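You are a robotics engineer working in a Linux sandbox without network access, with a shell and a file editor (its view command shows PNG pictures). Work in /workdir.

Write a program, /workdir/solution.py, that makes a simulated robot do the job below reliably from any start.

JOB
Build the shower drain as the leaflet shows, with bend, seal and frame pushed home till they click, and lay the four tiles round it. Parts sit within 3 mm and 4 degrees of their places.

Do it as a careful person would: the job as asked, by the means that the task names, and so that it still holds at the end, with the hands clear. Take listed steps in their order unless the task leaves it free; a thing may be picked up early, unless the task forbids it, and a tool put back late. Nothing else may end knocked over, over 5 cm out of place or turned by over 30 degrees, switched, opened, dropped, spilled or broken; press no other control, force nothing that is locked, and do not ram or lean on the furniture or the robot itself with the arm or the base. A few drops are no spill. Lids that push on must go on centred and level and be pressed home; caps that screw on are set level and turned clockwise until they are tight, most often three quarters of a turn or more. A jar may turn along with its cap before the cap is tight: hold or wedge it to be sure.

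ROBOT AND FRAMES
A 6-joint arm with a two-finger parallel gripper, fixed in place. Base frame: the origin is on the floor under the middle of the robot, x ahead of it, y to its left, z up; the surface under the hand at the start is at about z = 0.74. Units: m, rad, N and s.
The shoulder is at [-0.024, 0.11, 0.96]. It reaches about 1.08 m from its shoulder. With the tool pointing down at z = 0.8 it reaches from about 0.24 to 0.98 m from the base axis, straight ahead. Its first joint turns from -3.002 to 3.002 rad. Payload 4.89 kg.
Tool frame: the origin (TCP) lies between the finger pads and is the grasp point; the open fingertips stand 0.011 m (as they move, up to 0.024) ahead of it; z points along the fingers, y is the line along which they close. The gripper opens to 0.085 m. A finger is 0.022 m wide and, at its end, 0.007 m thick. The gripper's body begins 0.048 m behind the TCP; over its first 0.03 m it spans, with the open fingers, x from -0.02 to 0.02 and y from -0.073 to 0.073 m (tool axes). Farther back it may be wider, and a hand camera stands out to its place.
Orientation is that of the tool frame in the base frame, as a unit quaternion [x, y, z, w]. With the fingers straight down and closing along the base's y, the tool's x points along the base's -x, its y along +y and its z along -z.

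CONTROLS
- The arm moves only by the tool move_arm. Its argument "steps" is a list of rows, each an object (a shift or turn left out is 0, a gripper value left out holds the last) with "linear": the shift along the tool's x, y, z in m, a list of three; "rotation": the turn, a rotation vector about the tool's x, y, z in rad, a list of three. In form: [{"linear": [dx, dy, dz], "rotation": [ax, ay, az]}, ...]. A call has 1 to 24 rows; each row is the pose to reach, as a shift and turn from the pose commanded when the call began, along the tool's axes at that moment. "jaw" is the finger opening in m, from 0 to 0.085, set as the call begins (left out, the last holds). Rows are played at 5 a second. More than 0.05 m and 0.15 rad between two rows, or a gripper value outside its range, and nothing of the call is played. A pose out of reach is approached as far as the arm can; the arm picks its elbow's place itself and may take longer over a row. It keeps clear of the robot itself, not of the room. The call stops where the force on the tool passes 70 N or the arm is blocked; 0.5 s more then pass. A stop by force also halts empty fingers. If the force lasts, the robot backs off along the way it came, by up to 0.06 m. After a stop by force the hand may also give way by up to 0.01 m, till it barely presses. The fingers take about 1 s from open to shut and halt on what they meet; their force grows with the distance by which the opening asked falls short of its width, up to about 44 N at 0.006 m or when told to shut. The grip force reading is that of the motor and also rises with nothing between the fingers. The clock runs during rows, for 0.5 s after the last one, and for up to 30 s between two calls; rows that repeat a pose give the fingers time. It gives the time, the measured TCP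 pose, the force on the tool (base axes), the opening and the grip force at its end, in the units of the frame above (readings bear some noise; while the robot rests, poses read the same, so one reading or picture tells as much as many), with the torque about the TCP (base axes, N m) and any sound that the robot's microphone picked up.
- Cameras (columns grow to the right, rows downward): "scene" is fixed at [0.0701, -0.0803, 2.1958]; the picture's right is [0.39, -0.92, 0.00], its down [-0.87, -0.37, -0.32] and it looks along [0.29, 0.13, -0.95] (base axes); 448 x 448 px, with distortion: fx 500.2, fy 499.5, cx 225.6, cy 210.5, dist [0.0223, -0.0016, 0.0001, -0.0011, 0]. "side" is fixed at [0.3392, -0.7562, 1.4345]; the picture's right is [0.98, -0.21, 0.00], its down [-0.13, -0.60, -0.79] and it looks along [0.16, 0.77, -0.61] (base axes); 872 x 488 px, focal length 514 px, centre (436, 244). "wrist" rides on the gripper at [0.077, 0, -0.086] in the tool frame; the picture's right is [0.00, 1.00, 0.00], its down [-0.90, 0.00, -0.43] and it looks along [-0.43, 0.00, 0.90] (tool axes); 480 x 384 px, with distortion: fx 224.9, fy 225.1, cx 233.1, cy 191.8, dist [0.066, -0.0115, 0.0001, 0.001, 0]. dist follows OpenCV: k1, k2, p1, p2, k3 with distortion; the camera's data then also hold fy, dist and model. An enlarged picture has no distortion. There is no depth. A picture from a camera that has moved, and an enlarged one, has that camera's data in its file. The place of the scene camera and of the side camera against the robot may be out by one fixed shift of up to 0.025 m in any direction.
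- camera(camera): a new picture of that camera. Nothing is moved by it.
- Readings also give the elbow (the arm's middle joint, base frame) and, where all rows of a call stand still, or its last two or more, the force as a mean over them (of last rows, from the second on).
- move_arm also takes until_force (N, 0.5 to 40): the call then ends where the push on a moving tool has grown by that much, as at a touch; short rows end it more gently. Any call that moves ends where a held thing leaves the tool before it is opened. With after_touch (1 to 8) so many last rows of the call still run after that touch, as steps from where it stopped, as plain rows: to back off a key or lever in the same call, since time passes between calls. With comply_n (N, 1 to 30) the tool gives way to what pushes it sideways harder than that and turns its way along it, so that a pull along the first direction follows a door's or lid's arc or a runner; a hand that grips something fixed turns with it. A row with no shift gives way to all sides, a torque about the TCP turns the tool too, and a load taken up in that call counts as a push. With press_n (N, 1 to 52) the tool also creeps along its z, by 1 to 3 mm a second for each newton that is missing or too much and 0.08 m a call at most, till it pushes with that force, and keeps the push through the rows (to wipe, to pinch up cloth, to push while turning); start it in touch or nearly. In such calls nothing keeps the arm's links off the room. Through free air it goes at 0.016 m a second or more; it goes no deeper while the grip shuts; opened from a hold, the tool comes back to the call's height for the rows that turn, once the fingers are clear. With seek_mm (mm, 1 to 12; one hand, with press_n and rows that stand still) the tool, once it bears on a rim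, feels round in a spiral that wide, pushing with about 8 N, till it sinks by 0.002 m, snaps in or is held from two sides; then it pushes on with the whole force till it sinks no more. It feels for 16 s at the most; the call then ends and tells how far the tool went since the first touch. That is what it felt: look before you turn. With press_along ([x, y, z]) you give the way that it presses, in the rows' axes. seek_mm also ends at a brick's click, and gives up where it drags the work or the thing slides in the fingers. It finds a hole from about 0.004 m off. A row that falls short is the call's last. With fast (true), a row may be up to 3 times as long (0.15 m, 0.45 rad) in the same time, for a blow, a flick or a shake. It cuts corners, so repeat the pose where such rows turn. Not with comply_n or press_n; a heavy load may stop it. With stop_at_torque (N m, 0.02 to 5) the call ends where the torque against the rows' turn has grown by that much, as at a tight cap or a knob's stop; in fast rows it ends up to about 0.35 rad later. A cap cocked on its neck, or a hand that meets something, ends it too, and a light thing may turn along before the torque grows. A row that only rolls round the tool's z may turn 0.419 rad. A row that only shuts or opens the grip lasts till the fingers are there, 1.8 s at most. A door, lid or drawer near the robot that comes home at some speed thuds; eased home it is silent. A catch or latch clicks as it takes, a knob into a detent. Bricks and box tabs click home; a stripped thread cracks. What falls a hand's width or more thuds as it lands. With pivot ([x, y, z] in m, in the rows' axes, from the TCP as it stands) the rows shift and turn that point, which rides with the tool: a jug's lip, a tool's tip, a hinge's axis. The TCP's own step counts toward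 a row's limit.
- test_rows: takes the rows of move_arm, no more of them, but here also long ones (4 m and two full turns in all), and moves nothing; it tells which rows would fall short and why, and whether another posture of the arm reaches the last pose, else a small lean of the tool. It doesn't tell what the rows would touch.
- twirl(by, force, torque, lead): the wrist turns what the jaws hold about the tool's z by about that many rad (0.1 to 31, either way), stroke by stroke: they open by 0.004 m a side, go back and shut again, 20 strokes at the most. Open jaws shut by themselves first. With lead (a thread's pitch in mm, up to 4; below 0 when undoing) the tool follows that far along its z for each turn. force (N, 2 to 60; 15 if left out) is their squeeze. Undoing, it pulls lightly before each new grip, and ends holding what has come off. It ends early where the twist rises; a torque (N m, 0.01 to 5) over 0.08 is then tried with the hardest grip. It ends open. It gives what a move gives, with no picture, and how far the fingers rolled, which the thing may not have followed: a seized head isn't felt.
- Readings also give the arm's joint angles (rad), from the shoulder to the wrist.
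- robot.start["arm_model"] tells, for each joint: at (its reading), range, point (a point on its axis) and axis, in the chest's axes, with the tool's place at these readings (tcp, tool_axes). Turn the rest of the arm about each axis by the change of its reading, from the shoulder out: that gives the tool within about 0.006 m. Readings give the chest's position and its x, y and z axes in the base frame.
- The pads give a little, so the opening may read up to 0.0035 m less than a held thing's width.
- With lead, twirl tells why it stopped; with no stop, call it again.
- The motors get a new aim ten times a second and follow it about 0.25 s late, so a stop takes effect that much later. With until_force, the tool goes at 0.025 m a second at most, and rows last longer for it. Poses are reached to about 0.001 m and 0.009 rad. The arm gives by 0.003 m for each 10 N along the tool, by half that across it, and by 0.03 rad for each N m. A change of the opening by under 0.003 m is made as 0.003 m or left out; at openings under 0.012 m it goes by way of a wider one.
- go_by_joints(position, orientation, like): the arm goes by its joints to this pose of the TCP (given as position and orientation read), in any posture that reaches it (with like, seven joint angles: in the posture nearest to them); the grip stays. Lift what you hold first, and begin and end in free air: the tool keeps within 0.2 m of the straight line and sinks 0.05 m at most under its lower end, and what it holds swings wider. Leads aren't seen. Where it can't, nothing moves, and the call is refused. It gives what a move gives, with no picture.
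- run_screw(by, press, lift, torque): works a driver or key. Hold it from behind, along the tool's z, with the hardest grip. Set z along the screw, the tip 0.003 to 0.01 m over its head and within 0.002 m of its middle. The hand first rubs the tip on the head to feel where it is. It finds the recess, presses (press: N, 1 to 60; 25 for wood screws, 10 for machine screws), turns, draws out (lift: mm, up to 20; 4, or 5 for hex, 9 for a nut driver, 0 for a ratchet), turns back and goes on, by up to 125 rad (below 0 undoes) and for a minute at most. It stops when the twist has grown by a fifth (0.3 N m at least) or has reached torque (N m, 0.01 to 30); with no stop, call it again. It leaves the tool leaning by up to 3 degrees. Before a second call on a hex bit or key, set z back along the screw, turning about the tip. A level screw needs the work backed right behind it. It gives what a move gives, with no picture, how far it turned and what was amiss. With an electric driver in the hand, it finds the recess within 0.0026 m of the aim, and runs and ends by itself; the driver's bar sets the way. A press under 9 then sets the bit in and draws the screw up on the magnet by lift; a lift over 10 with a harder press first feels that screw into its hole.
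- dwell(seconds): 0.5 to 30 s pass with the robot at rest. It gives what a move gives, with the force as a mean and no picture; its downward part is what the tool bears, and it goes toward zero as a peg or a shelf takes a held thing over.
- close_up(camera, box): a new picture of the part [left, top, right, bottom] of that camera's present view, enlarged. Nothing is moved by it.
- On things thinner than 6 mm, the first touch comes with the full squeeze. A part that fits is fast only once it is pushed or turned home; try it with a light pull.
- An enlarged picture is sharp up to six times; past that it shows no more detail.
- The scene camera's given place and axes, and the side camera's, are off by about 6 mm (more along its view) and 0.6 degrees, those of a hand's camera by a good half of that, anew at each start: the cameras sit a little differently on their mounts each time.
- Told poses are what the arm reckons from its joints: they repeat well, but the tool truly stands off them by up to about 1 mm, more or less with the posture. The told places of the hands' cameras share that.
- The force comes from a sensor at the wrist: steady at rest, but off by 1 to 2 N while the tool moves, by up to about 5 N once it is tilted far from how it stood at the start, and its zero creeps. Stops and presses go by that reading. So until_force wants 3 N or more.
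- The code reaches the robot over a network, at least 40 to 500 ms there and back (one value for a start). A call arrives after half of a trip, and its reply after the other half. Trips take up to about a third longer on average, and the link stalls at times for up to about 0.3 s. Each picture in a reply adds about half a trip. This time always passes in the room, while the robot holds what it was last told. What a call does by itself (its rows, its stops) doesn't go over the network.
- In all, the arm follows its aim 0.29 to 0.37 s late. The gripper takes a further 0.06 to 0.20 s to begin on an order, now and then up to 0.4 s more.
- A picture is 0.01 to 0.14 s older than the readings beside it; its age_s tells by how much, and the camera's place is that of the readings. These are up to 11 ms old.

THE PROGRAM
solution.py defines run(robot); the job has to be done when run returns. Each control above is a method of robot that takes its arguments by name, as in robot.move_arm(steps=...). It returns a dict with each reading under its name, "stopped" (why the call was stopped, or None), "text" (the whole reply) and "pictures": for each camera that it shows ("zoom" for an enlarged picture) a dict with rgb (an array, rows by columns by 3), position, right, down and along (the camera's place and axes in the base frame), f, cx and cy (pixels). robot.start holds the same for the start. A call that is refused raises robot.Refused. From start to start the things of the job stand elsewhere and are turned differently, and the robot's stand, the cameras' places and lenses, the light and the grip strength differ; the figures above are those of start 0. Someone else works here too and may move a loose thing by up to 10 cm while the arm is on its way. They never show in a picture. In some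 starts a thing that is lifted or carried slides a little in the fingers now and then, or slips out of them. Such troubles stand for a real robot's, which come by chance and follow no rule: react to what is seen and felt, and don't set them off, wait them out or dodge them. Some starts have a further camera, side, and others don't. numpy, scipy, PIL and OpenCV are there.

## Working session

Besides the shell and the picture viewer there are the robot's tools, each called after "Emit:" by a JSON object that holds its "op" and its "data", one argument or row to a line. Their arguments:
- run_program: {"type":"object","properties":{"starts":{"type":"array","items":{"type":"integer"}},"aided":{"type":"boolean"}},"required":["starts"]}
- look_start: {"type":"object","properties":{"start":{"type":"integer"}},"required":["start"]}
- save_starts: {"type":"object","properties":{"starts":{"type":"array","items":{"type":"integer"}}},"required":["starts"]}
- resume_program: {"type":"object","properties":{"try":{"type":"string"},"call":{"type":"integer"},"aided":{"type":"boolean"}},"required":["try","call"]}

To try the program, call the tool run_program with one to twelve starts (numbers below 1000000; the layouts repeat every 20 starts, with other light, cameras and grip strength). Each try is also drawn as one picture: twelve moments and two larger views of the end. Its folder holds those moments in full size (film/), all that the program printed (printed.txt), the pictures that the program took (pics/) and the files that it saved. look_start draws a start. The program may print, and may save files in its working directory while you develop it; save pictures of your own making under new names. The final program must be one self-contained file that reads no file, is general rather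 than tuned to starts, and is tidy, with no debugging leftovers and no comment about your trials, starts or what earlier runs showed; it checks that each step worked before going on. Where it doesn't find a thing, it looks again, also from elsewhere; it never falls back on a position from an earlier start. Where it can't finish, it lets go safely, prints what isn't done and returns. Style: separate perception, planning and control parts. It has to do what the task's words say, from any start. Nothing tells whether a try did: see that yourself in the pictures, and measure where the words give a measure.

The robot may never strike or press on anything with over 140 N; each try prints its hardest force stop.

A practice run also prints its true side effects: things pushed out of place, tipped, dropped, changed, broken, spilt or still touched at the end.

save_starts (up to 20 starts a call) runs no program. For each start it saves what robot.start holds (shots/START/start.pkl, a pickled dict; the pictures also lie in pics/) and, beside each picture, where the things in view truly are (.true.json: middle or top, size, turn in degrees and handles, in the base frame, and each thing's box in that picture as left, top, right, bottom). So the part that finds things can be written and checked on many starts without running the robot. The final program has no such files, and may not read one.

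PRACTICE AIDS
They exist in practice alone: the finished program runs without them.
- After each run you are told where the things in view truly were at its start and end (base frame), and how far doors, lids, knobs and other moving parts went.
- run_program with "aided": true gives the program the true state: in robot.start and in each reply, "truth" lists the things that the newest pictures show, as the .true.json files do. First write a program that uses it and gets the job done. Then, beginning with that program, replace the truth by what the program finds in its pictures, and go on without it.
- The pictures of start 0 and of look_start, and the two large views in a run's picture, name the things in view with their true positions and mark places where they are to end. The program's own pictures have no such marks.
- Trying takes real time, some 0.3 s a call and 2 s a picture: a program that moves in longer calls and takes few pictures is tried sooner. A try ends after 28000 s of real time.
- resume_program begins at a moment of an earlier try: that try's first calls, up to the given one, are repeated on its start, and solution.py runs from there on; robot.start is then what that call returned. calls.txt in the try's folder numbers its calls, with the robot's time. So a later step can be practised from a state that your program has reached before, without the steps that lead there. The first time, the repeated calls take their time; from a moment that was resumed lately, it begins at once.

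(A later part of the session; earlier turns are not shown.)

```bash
        arm.move(self.linkage.drawn_in(shift(z=0.02) @ arm.aim), step=0.01)

    def let_go(self, play=0.008):
        self.held.pose = self.arm.pose @ inv(self.hold)
        self.held = None
        self.arm.open(self.arm.opening + play)

    def set_aside(self):
        """Sets the held part down on a free spot of the bench."""
        part, bench = self.held, self.bench
        part.pose = self.arm.pose @ inv(self.hold)
        upright = part.kind.resting(bench.level, spin(heading(part.pose)))
        tried = []
        for spot in np.vstack([bench.free_spots(part, part.kind.radius + room) for room in (0.035, 0.015)]):
            tool = shift(*(spot - place(upright, part.kind.middle))[:2]) @ upright @ self.hold
            if len(tried) < 3 and self.linkage.reaches(tool) and all(norm(spot - other) > 0.1 for other in tried):
                tried.append(spot)
                self.go_over(tool)
                self.arm.move(shift(z=0.07) @ tool)
                if self.arm.feel(shift(z=-0.002) @ tool, step=0.005) < 0.008:
                    self.let_go()
                    part.pose = part.kind.resting(bench.level, tool @ inv(self.hold))
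                    return
        raise Setback('there is no free spot to set it down')


class Fitter(Handler):
    """Does the leaflet's steps."""

    def bring(self, goal, offset):
        """Brings the held part to an offset from its goal, and returns the tool's pose at that goal."""
        goal = self.bench.choose_spin(self.held.kind, goal, self.hold, self.arm.aim)
        if goal is None:
            raise Setback('its place cannot be reached with this grip')
        self.go_over(shift(*offset) @ goal @ self.hold)
        self.check_hold()
        return goal @ self.hold

    def thread(self, tool, way, gap, enough, force=6.0):
        """Feeds the held part along a way from a gap before the tool pose, till at most enough is left.

        Where it catches on an edge, it is drawn back a little and tried to the side.
        """
        arm = self.arm
        arm.travel(shift(*-gap * way) @ tool)
        left = arm.feel(tool, force=force)
        first = unit(np.cross(way, tool[:3, 1]))
        for k in range(14):
            if left <= enough:
                return
            aside = turn(2.4 * k * way)[:3, :3] @ first * 0.0006 * np.sqrt(1 + k)
            back = shift(*-0.002 * way) @ arm.aim
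            left = arm.feel(back, shift(*aside - (left + 0.002) * way) @ tool, shift(*aside) @ tool,
                            force=force, step=0.003)
        if left > enough:
            raise Setback('it does not go in')

    def lower_in(self, part, floor, entry):
        """Lowers the held part from over the height entry towards its seat and lets it go.

        The fingertips stop over the height floor; both heights count from the floor piece's top.
        """
        top = self.bench.top
        tool = self.bring(part.seat, np.zeros(3))
        gap = top + entry + 0.004 - part.seat[2, 3]
        tips = tool[2, 3] + (finger_boxes(self.arm.opening) * tool[2, :3]).min(1).sum(1).min()
        short = max(top + floor + 0.001 - tips, -0.001)
        self.thread(shift(z=short) @ tool, -Z, gap - short, 0.003)
        self.let_go(0.006)

    def press_home(self, part, height):
        """Presses a ring-shaped part down with a fingertip on either side till it clicks."""
        arm, clicks = self.arm, self.arm.clicks
        point = place(self.bench.board, (0, 0, height + fingertip_lead(0.064)))
        bearing = self.linkage.bearing(pointing_down(point, 0))
        for turn_by in (0, QUARTER, -QUARTER / 2):
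            tool = pointing_down(point, bearing + turn_by)
            self.go_over(tool, jaw=0.064)
            arm.move(shift(z=0.015) @ tool)
            arm.feel(shift(z=-0.002) @ tool)
            arm.press(-Z, 50)
            arm.move(shift(z=0.015) @ tool)
            if arm.clicks > clicks:
                part.clicked = True
                return
        raise Setback('it did not click')

    def fit_bend(self, part):
        arm, inward = self.arm, -self.bench.board[:3, 0]
        clicks = arm.clicks
        tool = self.bring(part.seat, -0.034 * inward)
        before = shift(*-0.034 * inward) @ tool
        arm.move(shift(z=0.055) @ before)
        if arm.feel(before, step=0.005) > 0:
            raise Setback('something lies in front of the outlet')
        arm.travel(before)
        self.check_hold()
        self.thread(part.seat @ self.hold, inward, 0.03, 0.019, force=10)
        arm.press(inward, 50)
        part.clicked = arm.clicks > clicks
        self.let_go(0.016)

    def fit_seal(self, part):
        self.lower_in(part, 0.0, 0.0)
        self.inspect(part)
        self.press_home(part, 0.0)

    def fit_frame(self, part):
        self.lower_in(part, 0.0, 0.0)
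        self.inspect(part)
        self.press_home(part, 0.003)

    def fit_cup(self, part):
        self.lower_in(part, -0.02, 0.003)

    def fit_dip_tube(self, part):
        self.lower_in(part, 0.003, 0.003)

    def fit_grate(self, part):
        """Dips one corner into the frame, slides it against the rim there, and lays the grate flat."""
        arm, frame = self.arm, self.bench.part(FRAME).pose
        twist = wrap(heading(frame) - heading(part.seat), QUARTER)
        seat = shift(*(frame - part.seat)[:2, 3]) @ part.seat @ spin(twist)
        tool = self.bring(seat, np.zeros(3))
        corner = seat[:3, 0] + seat[:3, 1]
        dipped = turned_about(seat[:3, 3], 0.035 * np.cross(Z, corner)) @ tool
        arm.travel(shift(*0.012 * Z - 0.0015 * corner) @ dipped)
        arm.feel(shift(*0.0055 * Z - 0.0015 * corner) @ dipped, step=0.002)
        arm.move(shift(*0.0055 * Z + 0.0012 * corner) @ dipped, shift(*0.0035 * Z + 0.0012 * corner) @ dipped,
                 shift(*0.0015 * Z + 0.0012 * corner) @ tool, step=0.0008)
        arm.feel(shift(*-0.001 * Z + 0.0005 * corner) @ tool, step=0.001)
        self.let_go()

    def lay_tile(self, part):
        """Sets the tile down with room for a finger between it and the frame, then slides it in."""
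        arm, inward = self.arm, part.seat[:3, 1]
        tool = self.bring(shift(*-0.014 * inward) @ part.seat, np.zeros(3))
        arm.travel(shift(z=0.014) @ tool)
        if arm.feel(shift(z=-0.001) @ tool, step=0.003) > 0.004:
            raise Setback('it does not come down on the floor piece')
        self.let_go(0.005)
        self.slide(part, inward, 0.025, 0.02)

    def slide(self, part, way, half_size, run_up):
        """Pushes a tile along a way to its seat, with the sides of both fingertips."""
        opening = 0.085 if half_size < 0.05 else 0.025
        point = part.seat[:3, 3] - (half_size + 0.011) * way + (0.003 + fingertip_lead(opening)) * Z
        tools = [pointing_down(point, np.arctan2(way[1], way[0]) + flip) for flip in (0, np.pi)]
        tool = min(tools, key=lambda pose: abs(self.linkage.roll(pose)))
        start = shift(*-run_up * way) @ tool
        self.go_over(start)
        self.arm.travel(shift(z=0.022) @ start, jaw=opening)
        if self.arm.feel(start, step=0.005) > 0.002:
            raise Setback('there is no room for the fingers beside it')
        self.arm.feel(tool, force=8, step=0.003)
        self.arm.move(shift(*-0.004 * way) @ self.arm.aim)

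    def clear_outlet(self):
        for part in self.bench.in_way_of_bend():
            self.locate(part)
            self.pick_up(part)
            self.set_aside()

    def install(self, part):
        methods = {BEND: self.fit_bend, SEAL: self.fit_seal, FRAME: self.fit_frame, CUP: self.fit_cup,
                   DIP_TUBE: self.fit_dip_tube, SIEVE: self.fit_cup, GRATE: self.fit_grate}
        if part.kind is BEND:
            self.clear_outlet()
        self.locate(part)
        self.pick_up(part)
        methods.get(part.kind, self.lay_tile)(part)
        self.inspect(part)
        part.done = True

    def build(self):
        self.find_board()
        self.take_stock()
        for part in self.bench.parts:
            for _ in range(2):
                try:
                    self.install(part)
                    break
                except Setback as setback:
                    print(f'{part.kind.name}: {setback}')
                    if self.held and self.arm.holds():
                        self.set_aside()
                    elif self.held:
                        self.let_go()
                        part.pose = part.kind.resting(self.bench.level, shift(*part.pose[:2, 3]))
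                    else:
                        self.arm.open(self.arm.opening + 0.01)


def run(robot):
    Fitter(robot).build()
E
cat > tools/tail.py <<'E'


# ---------------------------------------------------------------- development logging only
import pickle, sys, time, functools, traceback
LOG = []; STATE = {}
def _fmt(p):
    return 'None' if p is None else '(%.1f %.1f %.1f h%.1f t%.1f)' % (*(p[:3, 3] * 1000), np.degrees(heading(p)), np.degrees(tilt(p)))
def _t(): return '%6.1f' % STATE['arm'].reply['t']
def _truth(kind):
    out = []
    for t in STATE.get('truth') or []:
        if all(w in t['name'] for w in kind.name.split()) and 'rest' not in t['name']:
            out.append((t['centre'], t['yaw'], t['tilt']))
    return out or ''
class _Robot:
    def __init__(s, r): s.r = r; s.start = r.start; s.Refused = r.Refused; s.n = 0
    def __getattr__(s, n):
        f = getattr(s.r, n)
        def g(**k):
            s.n += 1
            r = f(**k)
            if r.get('truth') and r.get('pictures'): STATE['truth'] = r['truth']
            if n == 'move_arm' and (r['stopped'] or r.get('heard') or 'press_n' in k):
                print('%6.1f   #%d %s %s F%s w%.1f/%.0f %s %s' % (r['t'], s.n, sys._getframe(3).f_code.co_name, r['position'], r['ft_force'], r['opening'] * 1000, r['grip_force'], r.get('heard') or '', (r['stopped'] or '').replace('the force on the tool changed by as much as was asked', 'touch').split(';')[0][11:]))
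            return r
        return g
_view = Eye.view
def _view2(self, picture):
    STATE['arm'] = self.arm
    f = STATE.get('job')
    LOG.append(dict(pic=dict(picture), tool=self.arm.pose, opening=self.arm.opening, who=sys._getframe(2).f_code.co_name, truth=STATE.get('truth'), t=self.arm.reply['t'], n=self.robot.n,
                    part=STATE.get('part'), held=f.held.kind.name if f and f.held else None, hold=f.hold if f else None,
                    poses=[p.pose for p in f.bench.parts] if f and f.bench else None))
    return _view(self, picture)
Eye.view = _view2
_fit = fit
def fit(*a, **k):
    r = _fit(*a, **k); STATE.setdefault('fits', []).append(round(float(r.support), 2)); return r
def _wrap(name):
    if not hasattr(Fitter, name): return
    f = getattr(Fitter, name)
    def g(self, *a, **k):
        STATE['job'] = self; STATE['fits'] = []
        part = a[0] if a and isinstance(a[0], Part) else self.held
        if part: STATE['part'] = self.bench.parts.index(part)
        hold = self.hold; r = 'raised'
        try:
            r = f(self, *a, **k); return r
        finally:
            head = '%s #%d p%d %s %s' % (_t(), self.eye.robot.n, len(LOG) - 1, name, part.kind.name if part else '')
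            fits = sorted(STATE['fits'])[::-1][:4]
            if name == 'check_hold':
                c = part.kind.middle; d = inv(self.hold) @ hold
                print(head, 'moved', np.round((place(inv(self.hold), c) - place(inv(hold), c)) * 1000, 1), np.round(np.degrees(rotation_vector(d)), 1), fits, 'w%.1f' % (self.arm.opening * 1000), np.round(place(self.arm.pose @ inv(self.hold), c), 4), _truth(part.kind))
                LOG[-1]['result'] = self.arm.pose @ inv(self.hold)
            elif name == 'inspect':
                print(head, r, _fmt(inv(part.seat) @ part.pose), fits, _truth(part.kind)); LOG[-1]['result'] = part.pose
            elif name == 'measure_board':
                print(head, r, _fmt(self.bench.board) if self.bench else None, np.round(self.eye.mount_error * 1000, 1))
            elif name == 'take_stock':
                print(head, ' '.join(p.kind.name + _fmt(p.pose) for p in self.bench.parts if not p.done))
            else:
                print(head, r if isinstance(r, (bool, str, type(None))) else '', _fmt(part.pose) if part else '', fits, _truth(part.kind) if part and name.startswith('look') else '')
                if part and r is True: LOG[-1]['result'] = part.pose
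    setattr(Fitter, name, g)
for _n in 'measure_board take_stock look_closely look_around check_hold inspect set_aside set_upright draw_near'.split(): _wrap(_n)
_run = run
def run(robot):
    t0 = time.time()
    try:
        _run(_Robot(robot))
    except Exception:
        traceback.print_exc(file=sys.stdout)
    finally:
        f = STATE.get('job')
        for l in LOG: l['pic']['rgb'] = cv2.imencode('.png', np.asarray(l['pic']['rgb']))[1]
        pickle.dump(dict(log=LOG, err=f.eye.mount_error, board=f.bench.board if f.bench else None, tint=f.bench.tint if f.bench else None), open('log.pkl', 'wb'))
        print('real %.0f s cpu %.0f s' % (time.time() - t0, time.process_time()))
        sys.stdout.write((' ' * 150 + '\n') * 0)
E
cat > build.sh <<'E'
#!/bin/bash
cd /workdir
if [ "$1" = final ]; then cat src/*.py > solution.py; else cat src/*.py tools/tail.py $1 > solution.py; fi
python3 -c "import ast;ast.parse(open('solution.py').read());exec(open('solution.py').read())"
E
chmod +x build.sh; bash build.sh; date
```

```text
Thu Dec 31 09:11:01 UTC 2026
```

Emit:
{"op": "run_program", "data": {
  "starts": [0],
  "aided": true
}}

```text
start 0: the program ran to its end; ended at 465 s after 262 calls; force stops 0; side effects: none; picture: runs/010_start0/film.png
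truly, at the start (base frame, m): trap cup middle [0.65, -0.293, 0.772], turned 42.0 degrees; dip tube middle [0.636, -0.391, 0.761], turned 81.0 degrees; hair sieve middle [0.568, -0.15, 0.746], turned -88.0 degrees; drain grate middle [0.418, -0.327, 0.76], turned -82.0 degrees; blue floor tile middle [0.321, 0.36, 0.745], turned -32.0 degrees; white floor tile middle [0.57, 0.236, 0.745], turned 25.0 degrees; blue floor tile middle [0.412, 0.056, 0.745], turned 104.0 degrees; white floor tile middle [0.637, 0.339, 0.745], turned 3.0 degrees; waste bend middle [0.536, 0.534, 0.765], turned 48.0 degrees; lip seal middle [0.659, -0.164, 0.746], turned -95.0 degrees; drain frame middle [0.363, -0.164, 0.76], turned -58.0 degrees
truly, at the end (base frame, m): trap cup middle [0.63, 0.027, 0.793], turned 76.0 degrees; dip tube middle [0.63, 0.028, 0.792], turned 113.0 degrees; hair sieve middle [0.631, 0.027, 0.819], turned -59.0 degrees; drain grate middle [0.631, 0.026, 0.83], turned -89.0 degrees; blue floor tile middle [0.551, 0.054, 0.827], turned -90.0 degrees; white floor tile middle [0.465, 0.397, 0.745], turned 0.0 degrees; blue floor tile middle [0.709, 0.0, 0.827], turned 90.0 degrees; white floor tile middle [0.603, -0.052, 0.827], turned 0.0 degrees; waste bend middle [0.648, -0.149, 0.776], turned 4.0 degrees; lip seal middle [0.63, 0.027, 0.816], turned -65.0 degrees; drain frame middle [0.63, 0.027, 0.812], turned 1.0 degrees
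truly, parts that move: panel lift winch crank turns from 0 (shut) to 4320 (open) degrees: -0 at the start, -0 to -0 on the way, -0 at the end
721, 0.0, 0.868], 90.0, 0)]
 347.9 #198 p47 inspect blue tile None (-0.7 -0.2 -0.4 h-0.0 t1.7) [0.71, 0.39] [([0.321, 0.36, 0.745], -32.0, 0), ([0.709, 0.0, 0.827], 90.0, 0)]
 351.9 #200 p48 look_closely blue tile True (319.4 361.3 740.2 h147.6 t0.0) [0.74] [([0.321, 0.36, 0.745], -32.0, 0), ([0.709, 0.0, 0.827], 90.0, 0)]
 363.6 #206 p49 check_hold blue tile moved [-0.4  0.2 -0.9] [-0.   0.6  0.1] [0.95] w50.0 [0.5383 0.0539 0.8693] [([0.538, 0.053, 0.868], -90.0, 0), ([0.709, 0.0, 0.827], 90.0, 0)]
 367.0   #208 feel [0.5375, 0.0558, 0.8467] F[0.0, -0.5, -1.5] w50.0/42  row 5: touch
 379.9 #216 p50 inspect blue tile None (0.0 -1.1 0.7 h0.0 t5.3) [0.86, 0.13] [([0.551, 0.054, 0.827], -90.0, 0), ([0.709, 0.0, 0.827], 90.0, 0)]
 382.8 #218 p51 look_closely white tile True (636.4 340.1 740.1 h3.3 t0.0) [0.93] [([0.57, 0.236, 0.745], 25.0, 0), ([0.637, 0.339, 0.745], 3.0, 0)]
 394.3 #224 p52 check_hold white tile moved [0.2 0.8 1.1] [-0.3 -0.2 -0.1] [0.99] w50.0 [ 0.6027 -0.0632  0.8663] [([0.57, 0.236, 0.745], 25.0, 0), ([0.603, -0.064, 0.867], 0.0, 0)]
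 410.3 #234 p53 inspect white tile None (0.5 -0.2 -0.2 h-0.8 t2.5) [0.9, 0.43] [([0.57, 0.236, 0.745], 25.0, 0), ([0.603, -0.052, 0.827], 0.0, 0)]
 414.9 #236 p54 look_closely white tile True (569.7 236.2 740.2 h24.7 t0.0) [0.84] [([0.57, 0.236, 0.745], 25.0, 0), ([0.603, -0.052, 0.827], 0.0, 0)]
 425.7 #242 p55 check_hold white tile moved [ 0.1 -0.1 -0.9] [0.1 1.7 0.1] [0.84] w50.0 [0.6553 0.1203 0.8689] [([0.655, 0.121, 0.868], 0.0, 0), ([0.603, -0.052, 0.827], 0.0, 0)]
 429.1   #244 feel [0.6699, 0.1203, 0.8484] F[-0.6, -0.3, -1.6] w50.0/43  row 6: touch
white tile: it does not come down on the floor piece
 437.2   #247 feel [0.4787, 0.3964, 0.766] F[-0.3, -0.2, -1.7] w50.0/42  row 15: touch
 438.5 #248 p55 set_aside white tile None (464.0 396.0 740.3 h0.3 t0.0) [] 
 440.4 #250 p56 look_closely white tile True (463.6 397.5 740.2 h0.4 t0.0) [0.86] [([0.464, 0.396, 0.745], 0.0, 0), ([0.603, -0.052, 0.827], 0.0, 0)]
 451.1 #256 p57 check_hold white tile moved [ 0.2 -0.1 -2.5] [0.1 1.  0.4] [0.94] w50.0 [0.6553 0.1202 0.8693] [([0.656, 0.121, 0.867], 0.0, 0), ([0.603, -0.052, 0.827], 0.0, 0)]
 454.8   #258 feel [0.6556, 0.1212, 0.8469] F[0.0, -0.2, -1.6] w50.0/43  row 6: touch
white tile: it does not come down on the floor piece
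 463.6   #261 feel [0.465, 0.3968, 0.7649] F[-0.2, -0.2, -1.7] w50.0/43  row 15: touch
 464.9 #262 p57 set_aside white tile None (464.0 396.0 740.3 h-0.0 t0.0) [] 
real 452 s cpu 39 s
```

```bash
cd /workdir; ls runs; wc -l src/*.py tools/*.py; cat runs/010_start0/printed.txt
```

```text
002_start0
003_start3
004_start0
005_start0
006_start0
007_start0
008_start0
009_start1
009_start12
009_start16
009_start17
009_start3
009_start4
009_start7
009_start8
010_start0
   79 src/00_head.py
  227 src/10_shapes.py
   83 src/15_kit.py
  242 src/20_see.py
  105 src/25_find.py
  197 src/30_plan.py
  110 src/40_arm.py
  388 src/50_job.py
   42 tools/base.py
   26 tools/base2.py
   18 tools/dev.py
   15 tools/mont.py
   79 tools/tail.py
   37 tools/vis.py
    8 tools/zooms.py
 1656 total
  31.7 #20 p9 measure_board  True (629.3 28.1 822.3 h-90.0 t0.0) [ 0.2  0.7  4.3  7.6  8.  -3.4]
  49.2 #34 p16 take_stock  bend(518.6 516.9 765.3 h-86.8 t0.0) seal(657.7 -162.8 740.3 h0.0 t0.0) frame(361.9 -162.8 740.3 h32.5 t0.0) trap cup(648.9 -291.3 740.3 h3.0 t0.0) dip tube(634.9 -390.1 740.3 h-0.6 t0.0) sieve(567.3 -148.3 740.3 h-0.0 t0.0) grate(417.1 -325.2 758.3 h97.6 t0.0) blue tile(411.4 56.9 740.3 h103.8 t0.0) blue tile(318.7 361.5 740.3 h147.6 t0.0) white tile(635.7 340.7 740.3 h3.1 t0.0) white tile(569.0 236.8 740.3 h24.7 t0.0)
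  81.7 #37 p17 look_closely sieve True (567.6 -148.8 740.3 h-0.0 t0.0) [0.97] [([0.568, -0.15, 0.746], -88.0, 0)]
  95.8   #44 feel [0.5121, -0.1966, 0.7691] F[0.1, -0.4, -0.3] w18.4/44  row 15: touch
  97.5 #45 p17 set_aside sieve None (512.0 -196.0 740.3 h-0.0 t0.0) [] 
 102.5 #47 p18 look_closely seal False (657.7 -162.8 740.3 h0.0 t0.0) [0.58] [([0.659, -0.164, 0.746], -95.0, 0)]
 104.5 #49 p19 look_around seal True (657.4 -162.7 740.3 h0.0 t0.0) [0.95] [([0.659, -0.164, 0.746], -95.0, 0)]
 106.7 #51 p20 look_closely seal True (657.6 -163.0 740.3 h0.0 t0.0) [0.63] [([0.659, -0.164, 0.746], -95.0, 0)]
 123.3   #59 feel [0.5262, -0.3381, 0.7687] F[-0.3, 0.1, 0.1] w9.2/44  row 15: touch
 124.4 #60 p20 set_aside seal None (544.0 -308.0 740.3 h0.0 t0.0) [] 
 133.7 #64 p21 look_closely bend True (519.3 516.3 765.3 h-86.9 t0.0) [0.79, 0.23] [([0.536, 0.534, 0.765], 48.0, 90)]
 146.3 #70 p22 check_hold bend moved [-0.1  0.1  0.5] [-0.7 -0.1 -0.4] [0.77] w49.6 [ 0.6473 -0.1831  0.8764] [([0.647, -0.184, 0.876], -110.0, 90)]
 152.0 #74 p23 check_hold bend moved [ 0.   0.2 -0.1] [-0.1  1.  -0.1] [0.85] w49.6 [ 0.6473 -0.183   0.776 ] [([0.648, -0.183, 0.776], -5.0, 90)]
 155.5   #76 feel [0.6298, -0.1345, 0.7856] F[-0.6, 3.0, -0.7] w49.6/43  row 7: touch
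 159.0   #77 fit_bend [0.6301, -0.1131, 0.7866] F[-2.5, -39.2, -4.4] w50.0/43 snap 
 164.6 #82 p24 inspect bend None (-0.1 0.2 0.4 h-0.1 t0.9) [0.81, 0.39] [([0.648, -0.149, 0.776], 4.0, 90)]
 167.3 #84 p25 look_closely seal True (543.6 -307.7 740.3 h0.3 t0.0) [0.64] [([0.544, -0.308, 0.746], -92.0, 0)]
 177.6 #90 p26 check_hold seal moved [-1.1  0.2 -0.1] [-0.1 -0.2 -0. ] [0.75] w9.2 [0.6289 0.0294 0.8637] [([0.629, 0.029, 0.864], -63.0, 0)]
 183.5 #95 p27 inspect seal None (0.8 0.6 1.5 h-0.1 t0.8) [0.69, 0.62] [([0.63, 0.027, 0.817], -65.0, 0)]
 190.5   #98 feel [0.6294, 0.0282, 0.8409] F[-0.3, 0.0, 0.8] w64.0/0  row 5: touch
 194.0   #99 press_home [0.6292, 0.0284, 0.8388] F[-12.2, 2.3, 50.1] w66.8/20 snap 
 196.0   #100 press_home [0.6295, 0.0277, 0.84] F[-1.0, 0.2, 4.0] w63.2/0  row 3: the held thing left the tool
 199.7 #104 p28 inspect seal None (-0.0 -1.1 6.9 h-0.2 t2.4) [0.84, 0.74] [([0.63, 0.027, 0.816], -65.0, 0)]
 202.7 #106 p29 look_closely frame True (362.2 -162.6 740.4 h32.3 t0.0) [0.95] [([0.363, -0.164, 0.76], -58.0, 0)]
 212.7 #112 p30 check_hold frame moved [ 0.6  0.8 -0. ] [-0.5  0.3 -0.9] [0.81] w23.6 [0.6291 0.0291 0.867 ] [([0.63, 0.028, 0.867], 1.0, 0)]
 219.7 #117 p31 inspect frame None (0.5 0.0 1.5 h1.4 t0.3) [0.9, 0.45] [([0.63, 0.027, 0.813], 1.0, 0)]
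 224.2   #120 feel [0.6295, 0.0281, 0.8435] F[-0.3, 0.0, 0.7] w64.0/0  row 5: touch
 227.7   #121 press_home [0.6293, 0.0287, 0.8414] F[-11.6, 2.9, 49.5] w66.4/21 snap 
 230.5   #123 press_home [0.6288, 0.0278, 0.8515] F[-0.1, -0.1, -0.3] w62.4/0  row 1: the held thing left the tool
 232.9 #126 p32 inspect frame None (-0.0 -0.1 0.3 h1.5 t0.5) [0.93, 0.93] [([0.63, 0.027, 0.812], 1.0, 0)]
 235.8 #128 p33 look_closely trap cup True (648.9 -291.6 740.3 h-4.7 t0.0) [0.85] [([0.65, -0.293, 0.772], 42.0, 0)]
 245.3 #134 p34 check_hold trap cup moved [-0.8  0.4  0.9] [ 0.5 -0.2  0. ] [0.9] w10.0 [0.6302 0.0291 0.8789] [([0.631, 0.029, 0.879], 76.0, 0)]
 253.9 #139 p35 inspect trap cup None (0.1 1.7 -1.3 h0.0 t2.2) [0.93, 0.92] [([0.63, 0.027, 0.793], 76.0, 0)]
 257.3 #141 p36 look_closely dip tube True (635.3 -390.3 740.3 h-1.6 t0.0) [0.99] [([0.636, -0.391, 0.761], 81.0, 0)]
 268.4 #147 p37 check_hold dip tube moved [-0.6  1.2  0.7] [ 0.   0.4 -0. ] [0.94] w54.4 [0.6311 0.0294 0.8683] [([0.631, 0.029, 0.869], 112.0, 0)]
 275.2 #152 p38 inspect dip tube None (-0.1 0.3 -1.4 h0.1 t0.3) [0.86, 0.61] [([0.63, 0.028, 0.792], 113.0, 0)]
 277.9 #154 p39 look_closely sieve True (511.2 -195.4 740.3 h0.0 t0.0) [0.99] [([0.512, -0.197, 0.746], -89.0, 0)]
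 287.6 #160 p40 check_hold sieve moved [-0.9  0.3 -0. ] [ 0.3 -0.1 -0. ] [0.96] w18.4 [0.6308 0.0281 0.864 ] [([0.632, 0.027, 0.864], -59.0, 0)]
 293.6 #165 p41 inspect sieve None (0.3 0.7 -0.4 h-0.0 t0.1) [0.97, 0.97] [([0.631, 0.027, 0.819], -59.0, 0)]
 296.9 #167 p42 look_closely grate True (417.3 -325.9 758.2 h97.6 t0.0) [0.98, 0.39] [([0.418, -0.327, 0.76], -82.0, 0)]
 307.0 #173 p43 check_hold grate moved [-0.4  0.4 -0.1] [-0.1  0.3  0.1] [0.98] w12.0 [0.6291 0.0286 0.8649] [([0.629, 0.028, 0.865], -88.0, 0)]
 317.0 #180 p44 inspect grate None (1.1 0.8 -0.0 h-178.6 t0.7) [0.99, 0.98] [([0.631, 0.026, 0.83], -89.0, 0)]
 320.6 #182 p45 look_closely blue tile True (411.9 57.1 740.2 h104.3 t0.0) [0.61] [([0.321, 0.36, 0.745], -32.0, 0), ([0.412, 0.056, 0.745], 104.0, 0)]
 331.4 #188 p46 check_hold blue tile moved [-0.2 -0.   0.1] [ 0.  -0.4 -0.1] [0.84] w50.0 [0.7209 0.001  0.8674] [([0.321, 0.36, 0.745], -32.0, 0), ([0.721, 0.0, 0.868], 90.0, 0)]
 347.9 #198 p47 inspect blue tile None (-0.7 -0.2 -0.4 h-0.0 t1.7) [0.71, 0.39] [([0.321, 0.36, 0.745], -32.0, 0), ([0.709, 0.0, 0.827], 90.0, 0)]
 351.9 #200 p48 look_closely blue tile True (319.4 361.3 740.2 h147.6 t0.0) [0.74] [([0.321, 0.36, 0.745], -32.0, 0), ([0.709, 0.0, 0.827], 90.0, 0)]
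 363.6 #206 p49 check_hold blue tile moved [-0.4  0.2 -0.9] [-0.   0.6  0.1] [0.95] w50.0 [0.5383 0.0539 0.8693] [([0.538, 0.053, 0.868], -90.0, 0), ([0.709, 0.0, 0.827], 90.0, 0)]
 367.0   #208 feel [0.5375, 0.0558, 0.8467] F[0.0, -0.5, -1.5] w50.0/42  row 5: touch
 379.9 #216 p50 inspect blue tile None (0.0 -1.1 0.7 h0.0 t5.3) [0.86, 0.13] [([0.551, 0.054, 0.827], -90.0, 0), ([0.709, 0.0, 0.827], 90.0, 0)]
 382.8 #218 p51 look_closely white tile True (636.4 340.1 740.1 h3.3 t0.0) [0.93] [([0.57, 0.236, 0.745], 25.0, 0), ([0.637, 0.339, 0.745], 3.0, 0)]
 394.3 #224 p52 check_hold white tile moved [0.2 0.8 1.1] [-0.3 -0.2 -0.1] [0.99] w50.0 [ 0.6027 -0.0632  0.8663] [([0.57, 0.236, 0.745], 25.0, 0), ([0.603, -0.064, 0.867], 0.0, 0)]
 410.3 #234 p53 inspect white tile None (0.5 -0.2 -0.2 h-0.8 t2.5) [0.9, 0.43] [([0.57, 0.236, 0.745], 25.0, 0), ([0.603, -0.052, 0.827], 0.0, 0)]
 414.9 #236 p54 look_closely white tile True (569.7 236.2 740.2 h24.7 t0.0) [0.84] [([0.57, 0.236, 0.745], 25.0, 0), ([0.603, -0.052, 0.827], 0.0, 0)]
 425.7 #242 p55 check_hold white tile moved [ 0.1 -0.1 -0.9] [0.1 1.7 0.1] [0.84] w50.0 [0.6553 0.1203 0.8689] [([0.655, 0.121, 0.868], 0.0, 0), ([0.603, -0.052, 0.827], 0.0, 0)]
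 429.1   #244 feel [0.6699, 0.1203, 0.8484] F[-0.6, -0.3, -1.6] w50.0/43  row 6: touch
white tile: it does not come down on the floor piece
 437.2   #247 feel [0.4787, 0.3964, 0.766] F[-0.3, -0.2, -1.7] w50.0/42  row 15: touch
 438.5 #248 p55 set_aside white tile None (464.0 396.0 740.3 h0.3 t0.0) [] 
 440.4 #250 p56 look_closely white tile True (463.6 397.5 740.2 h0.4 t0.0) [0.86] [([0.464, 0.396, 0.745], 0.0, 0), ([0.603, -0.052, 0.827], 0.0, 0)]
 451.1 #256 p57 check_hold white tile moved [ 0.2 -0.1 -2.5] [0.1 1.  0.4] [0.94] w50.0 [0.6553 0.1202 0.8693] [([0.656, 0.121, 0.867], 0.0, 0), ([0.603, -0.052, 0.827], 0.0, 0)]
 454.8   #258 feel [0.6556, 0.1212, 0.8469] F[0.0, -0.2, -1.6] w50.0/43  row 6: touch
white tile: it does not come down on the floor piece
 463.6   #261 feel [0.465, 0.3968, 0.7649] F[-0.2, -0.2, -1.7] w50.0/43  row 15: touch
 464.9 #262 p57 set_aside white tile None (464.0 396.0 740.3 h-0.0 t0.0) [] 
real 452 s cpu 39 s
```

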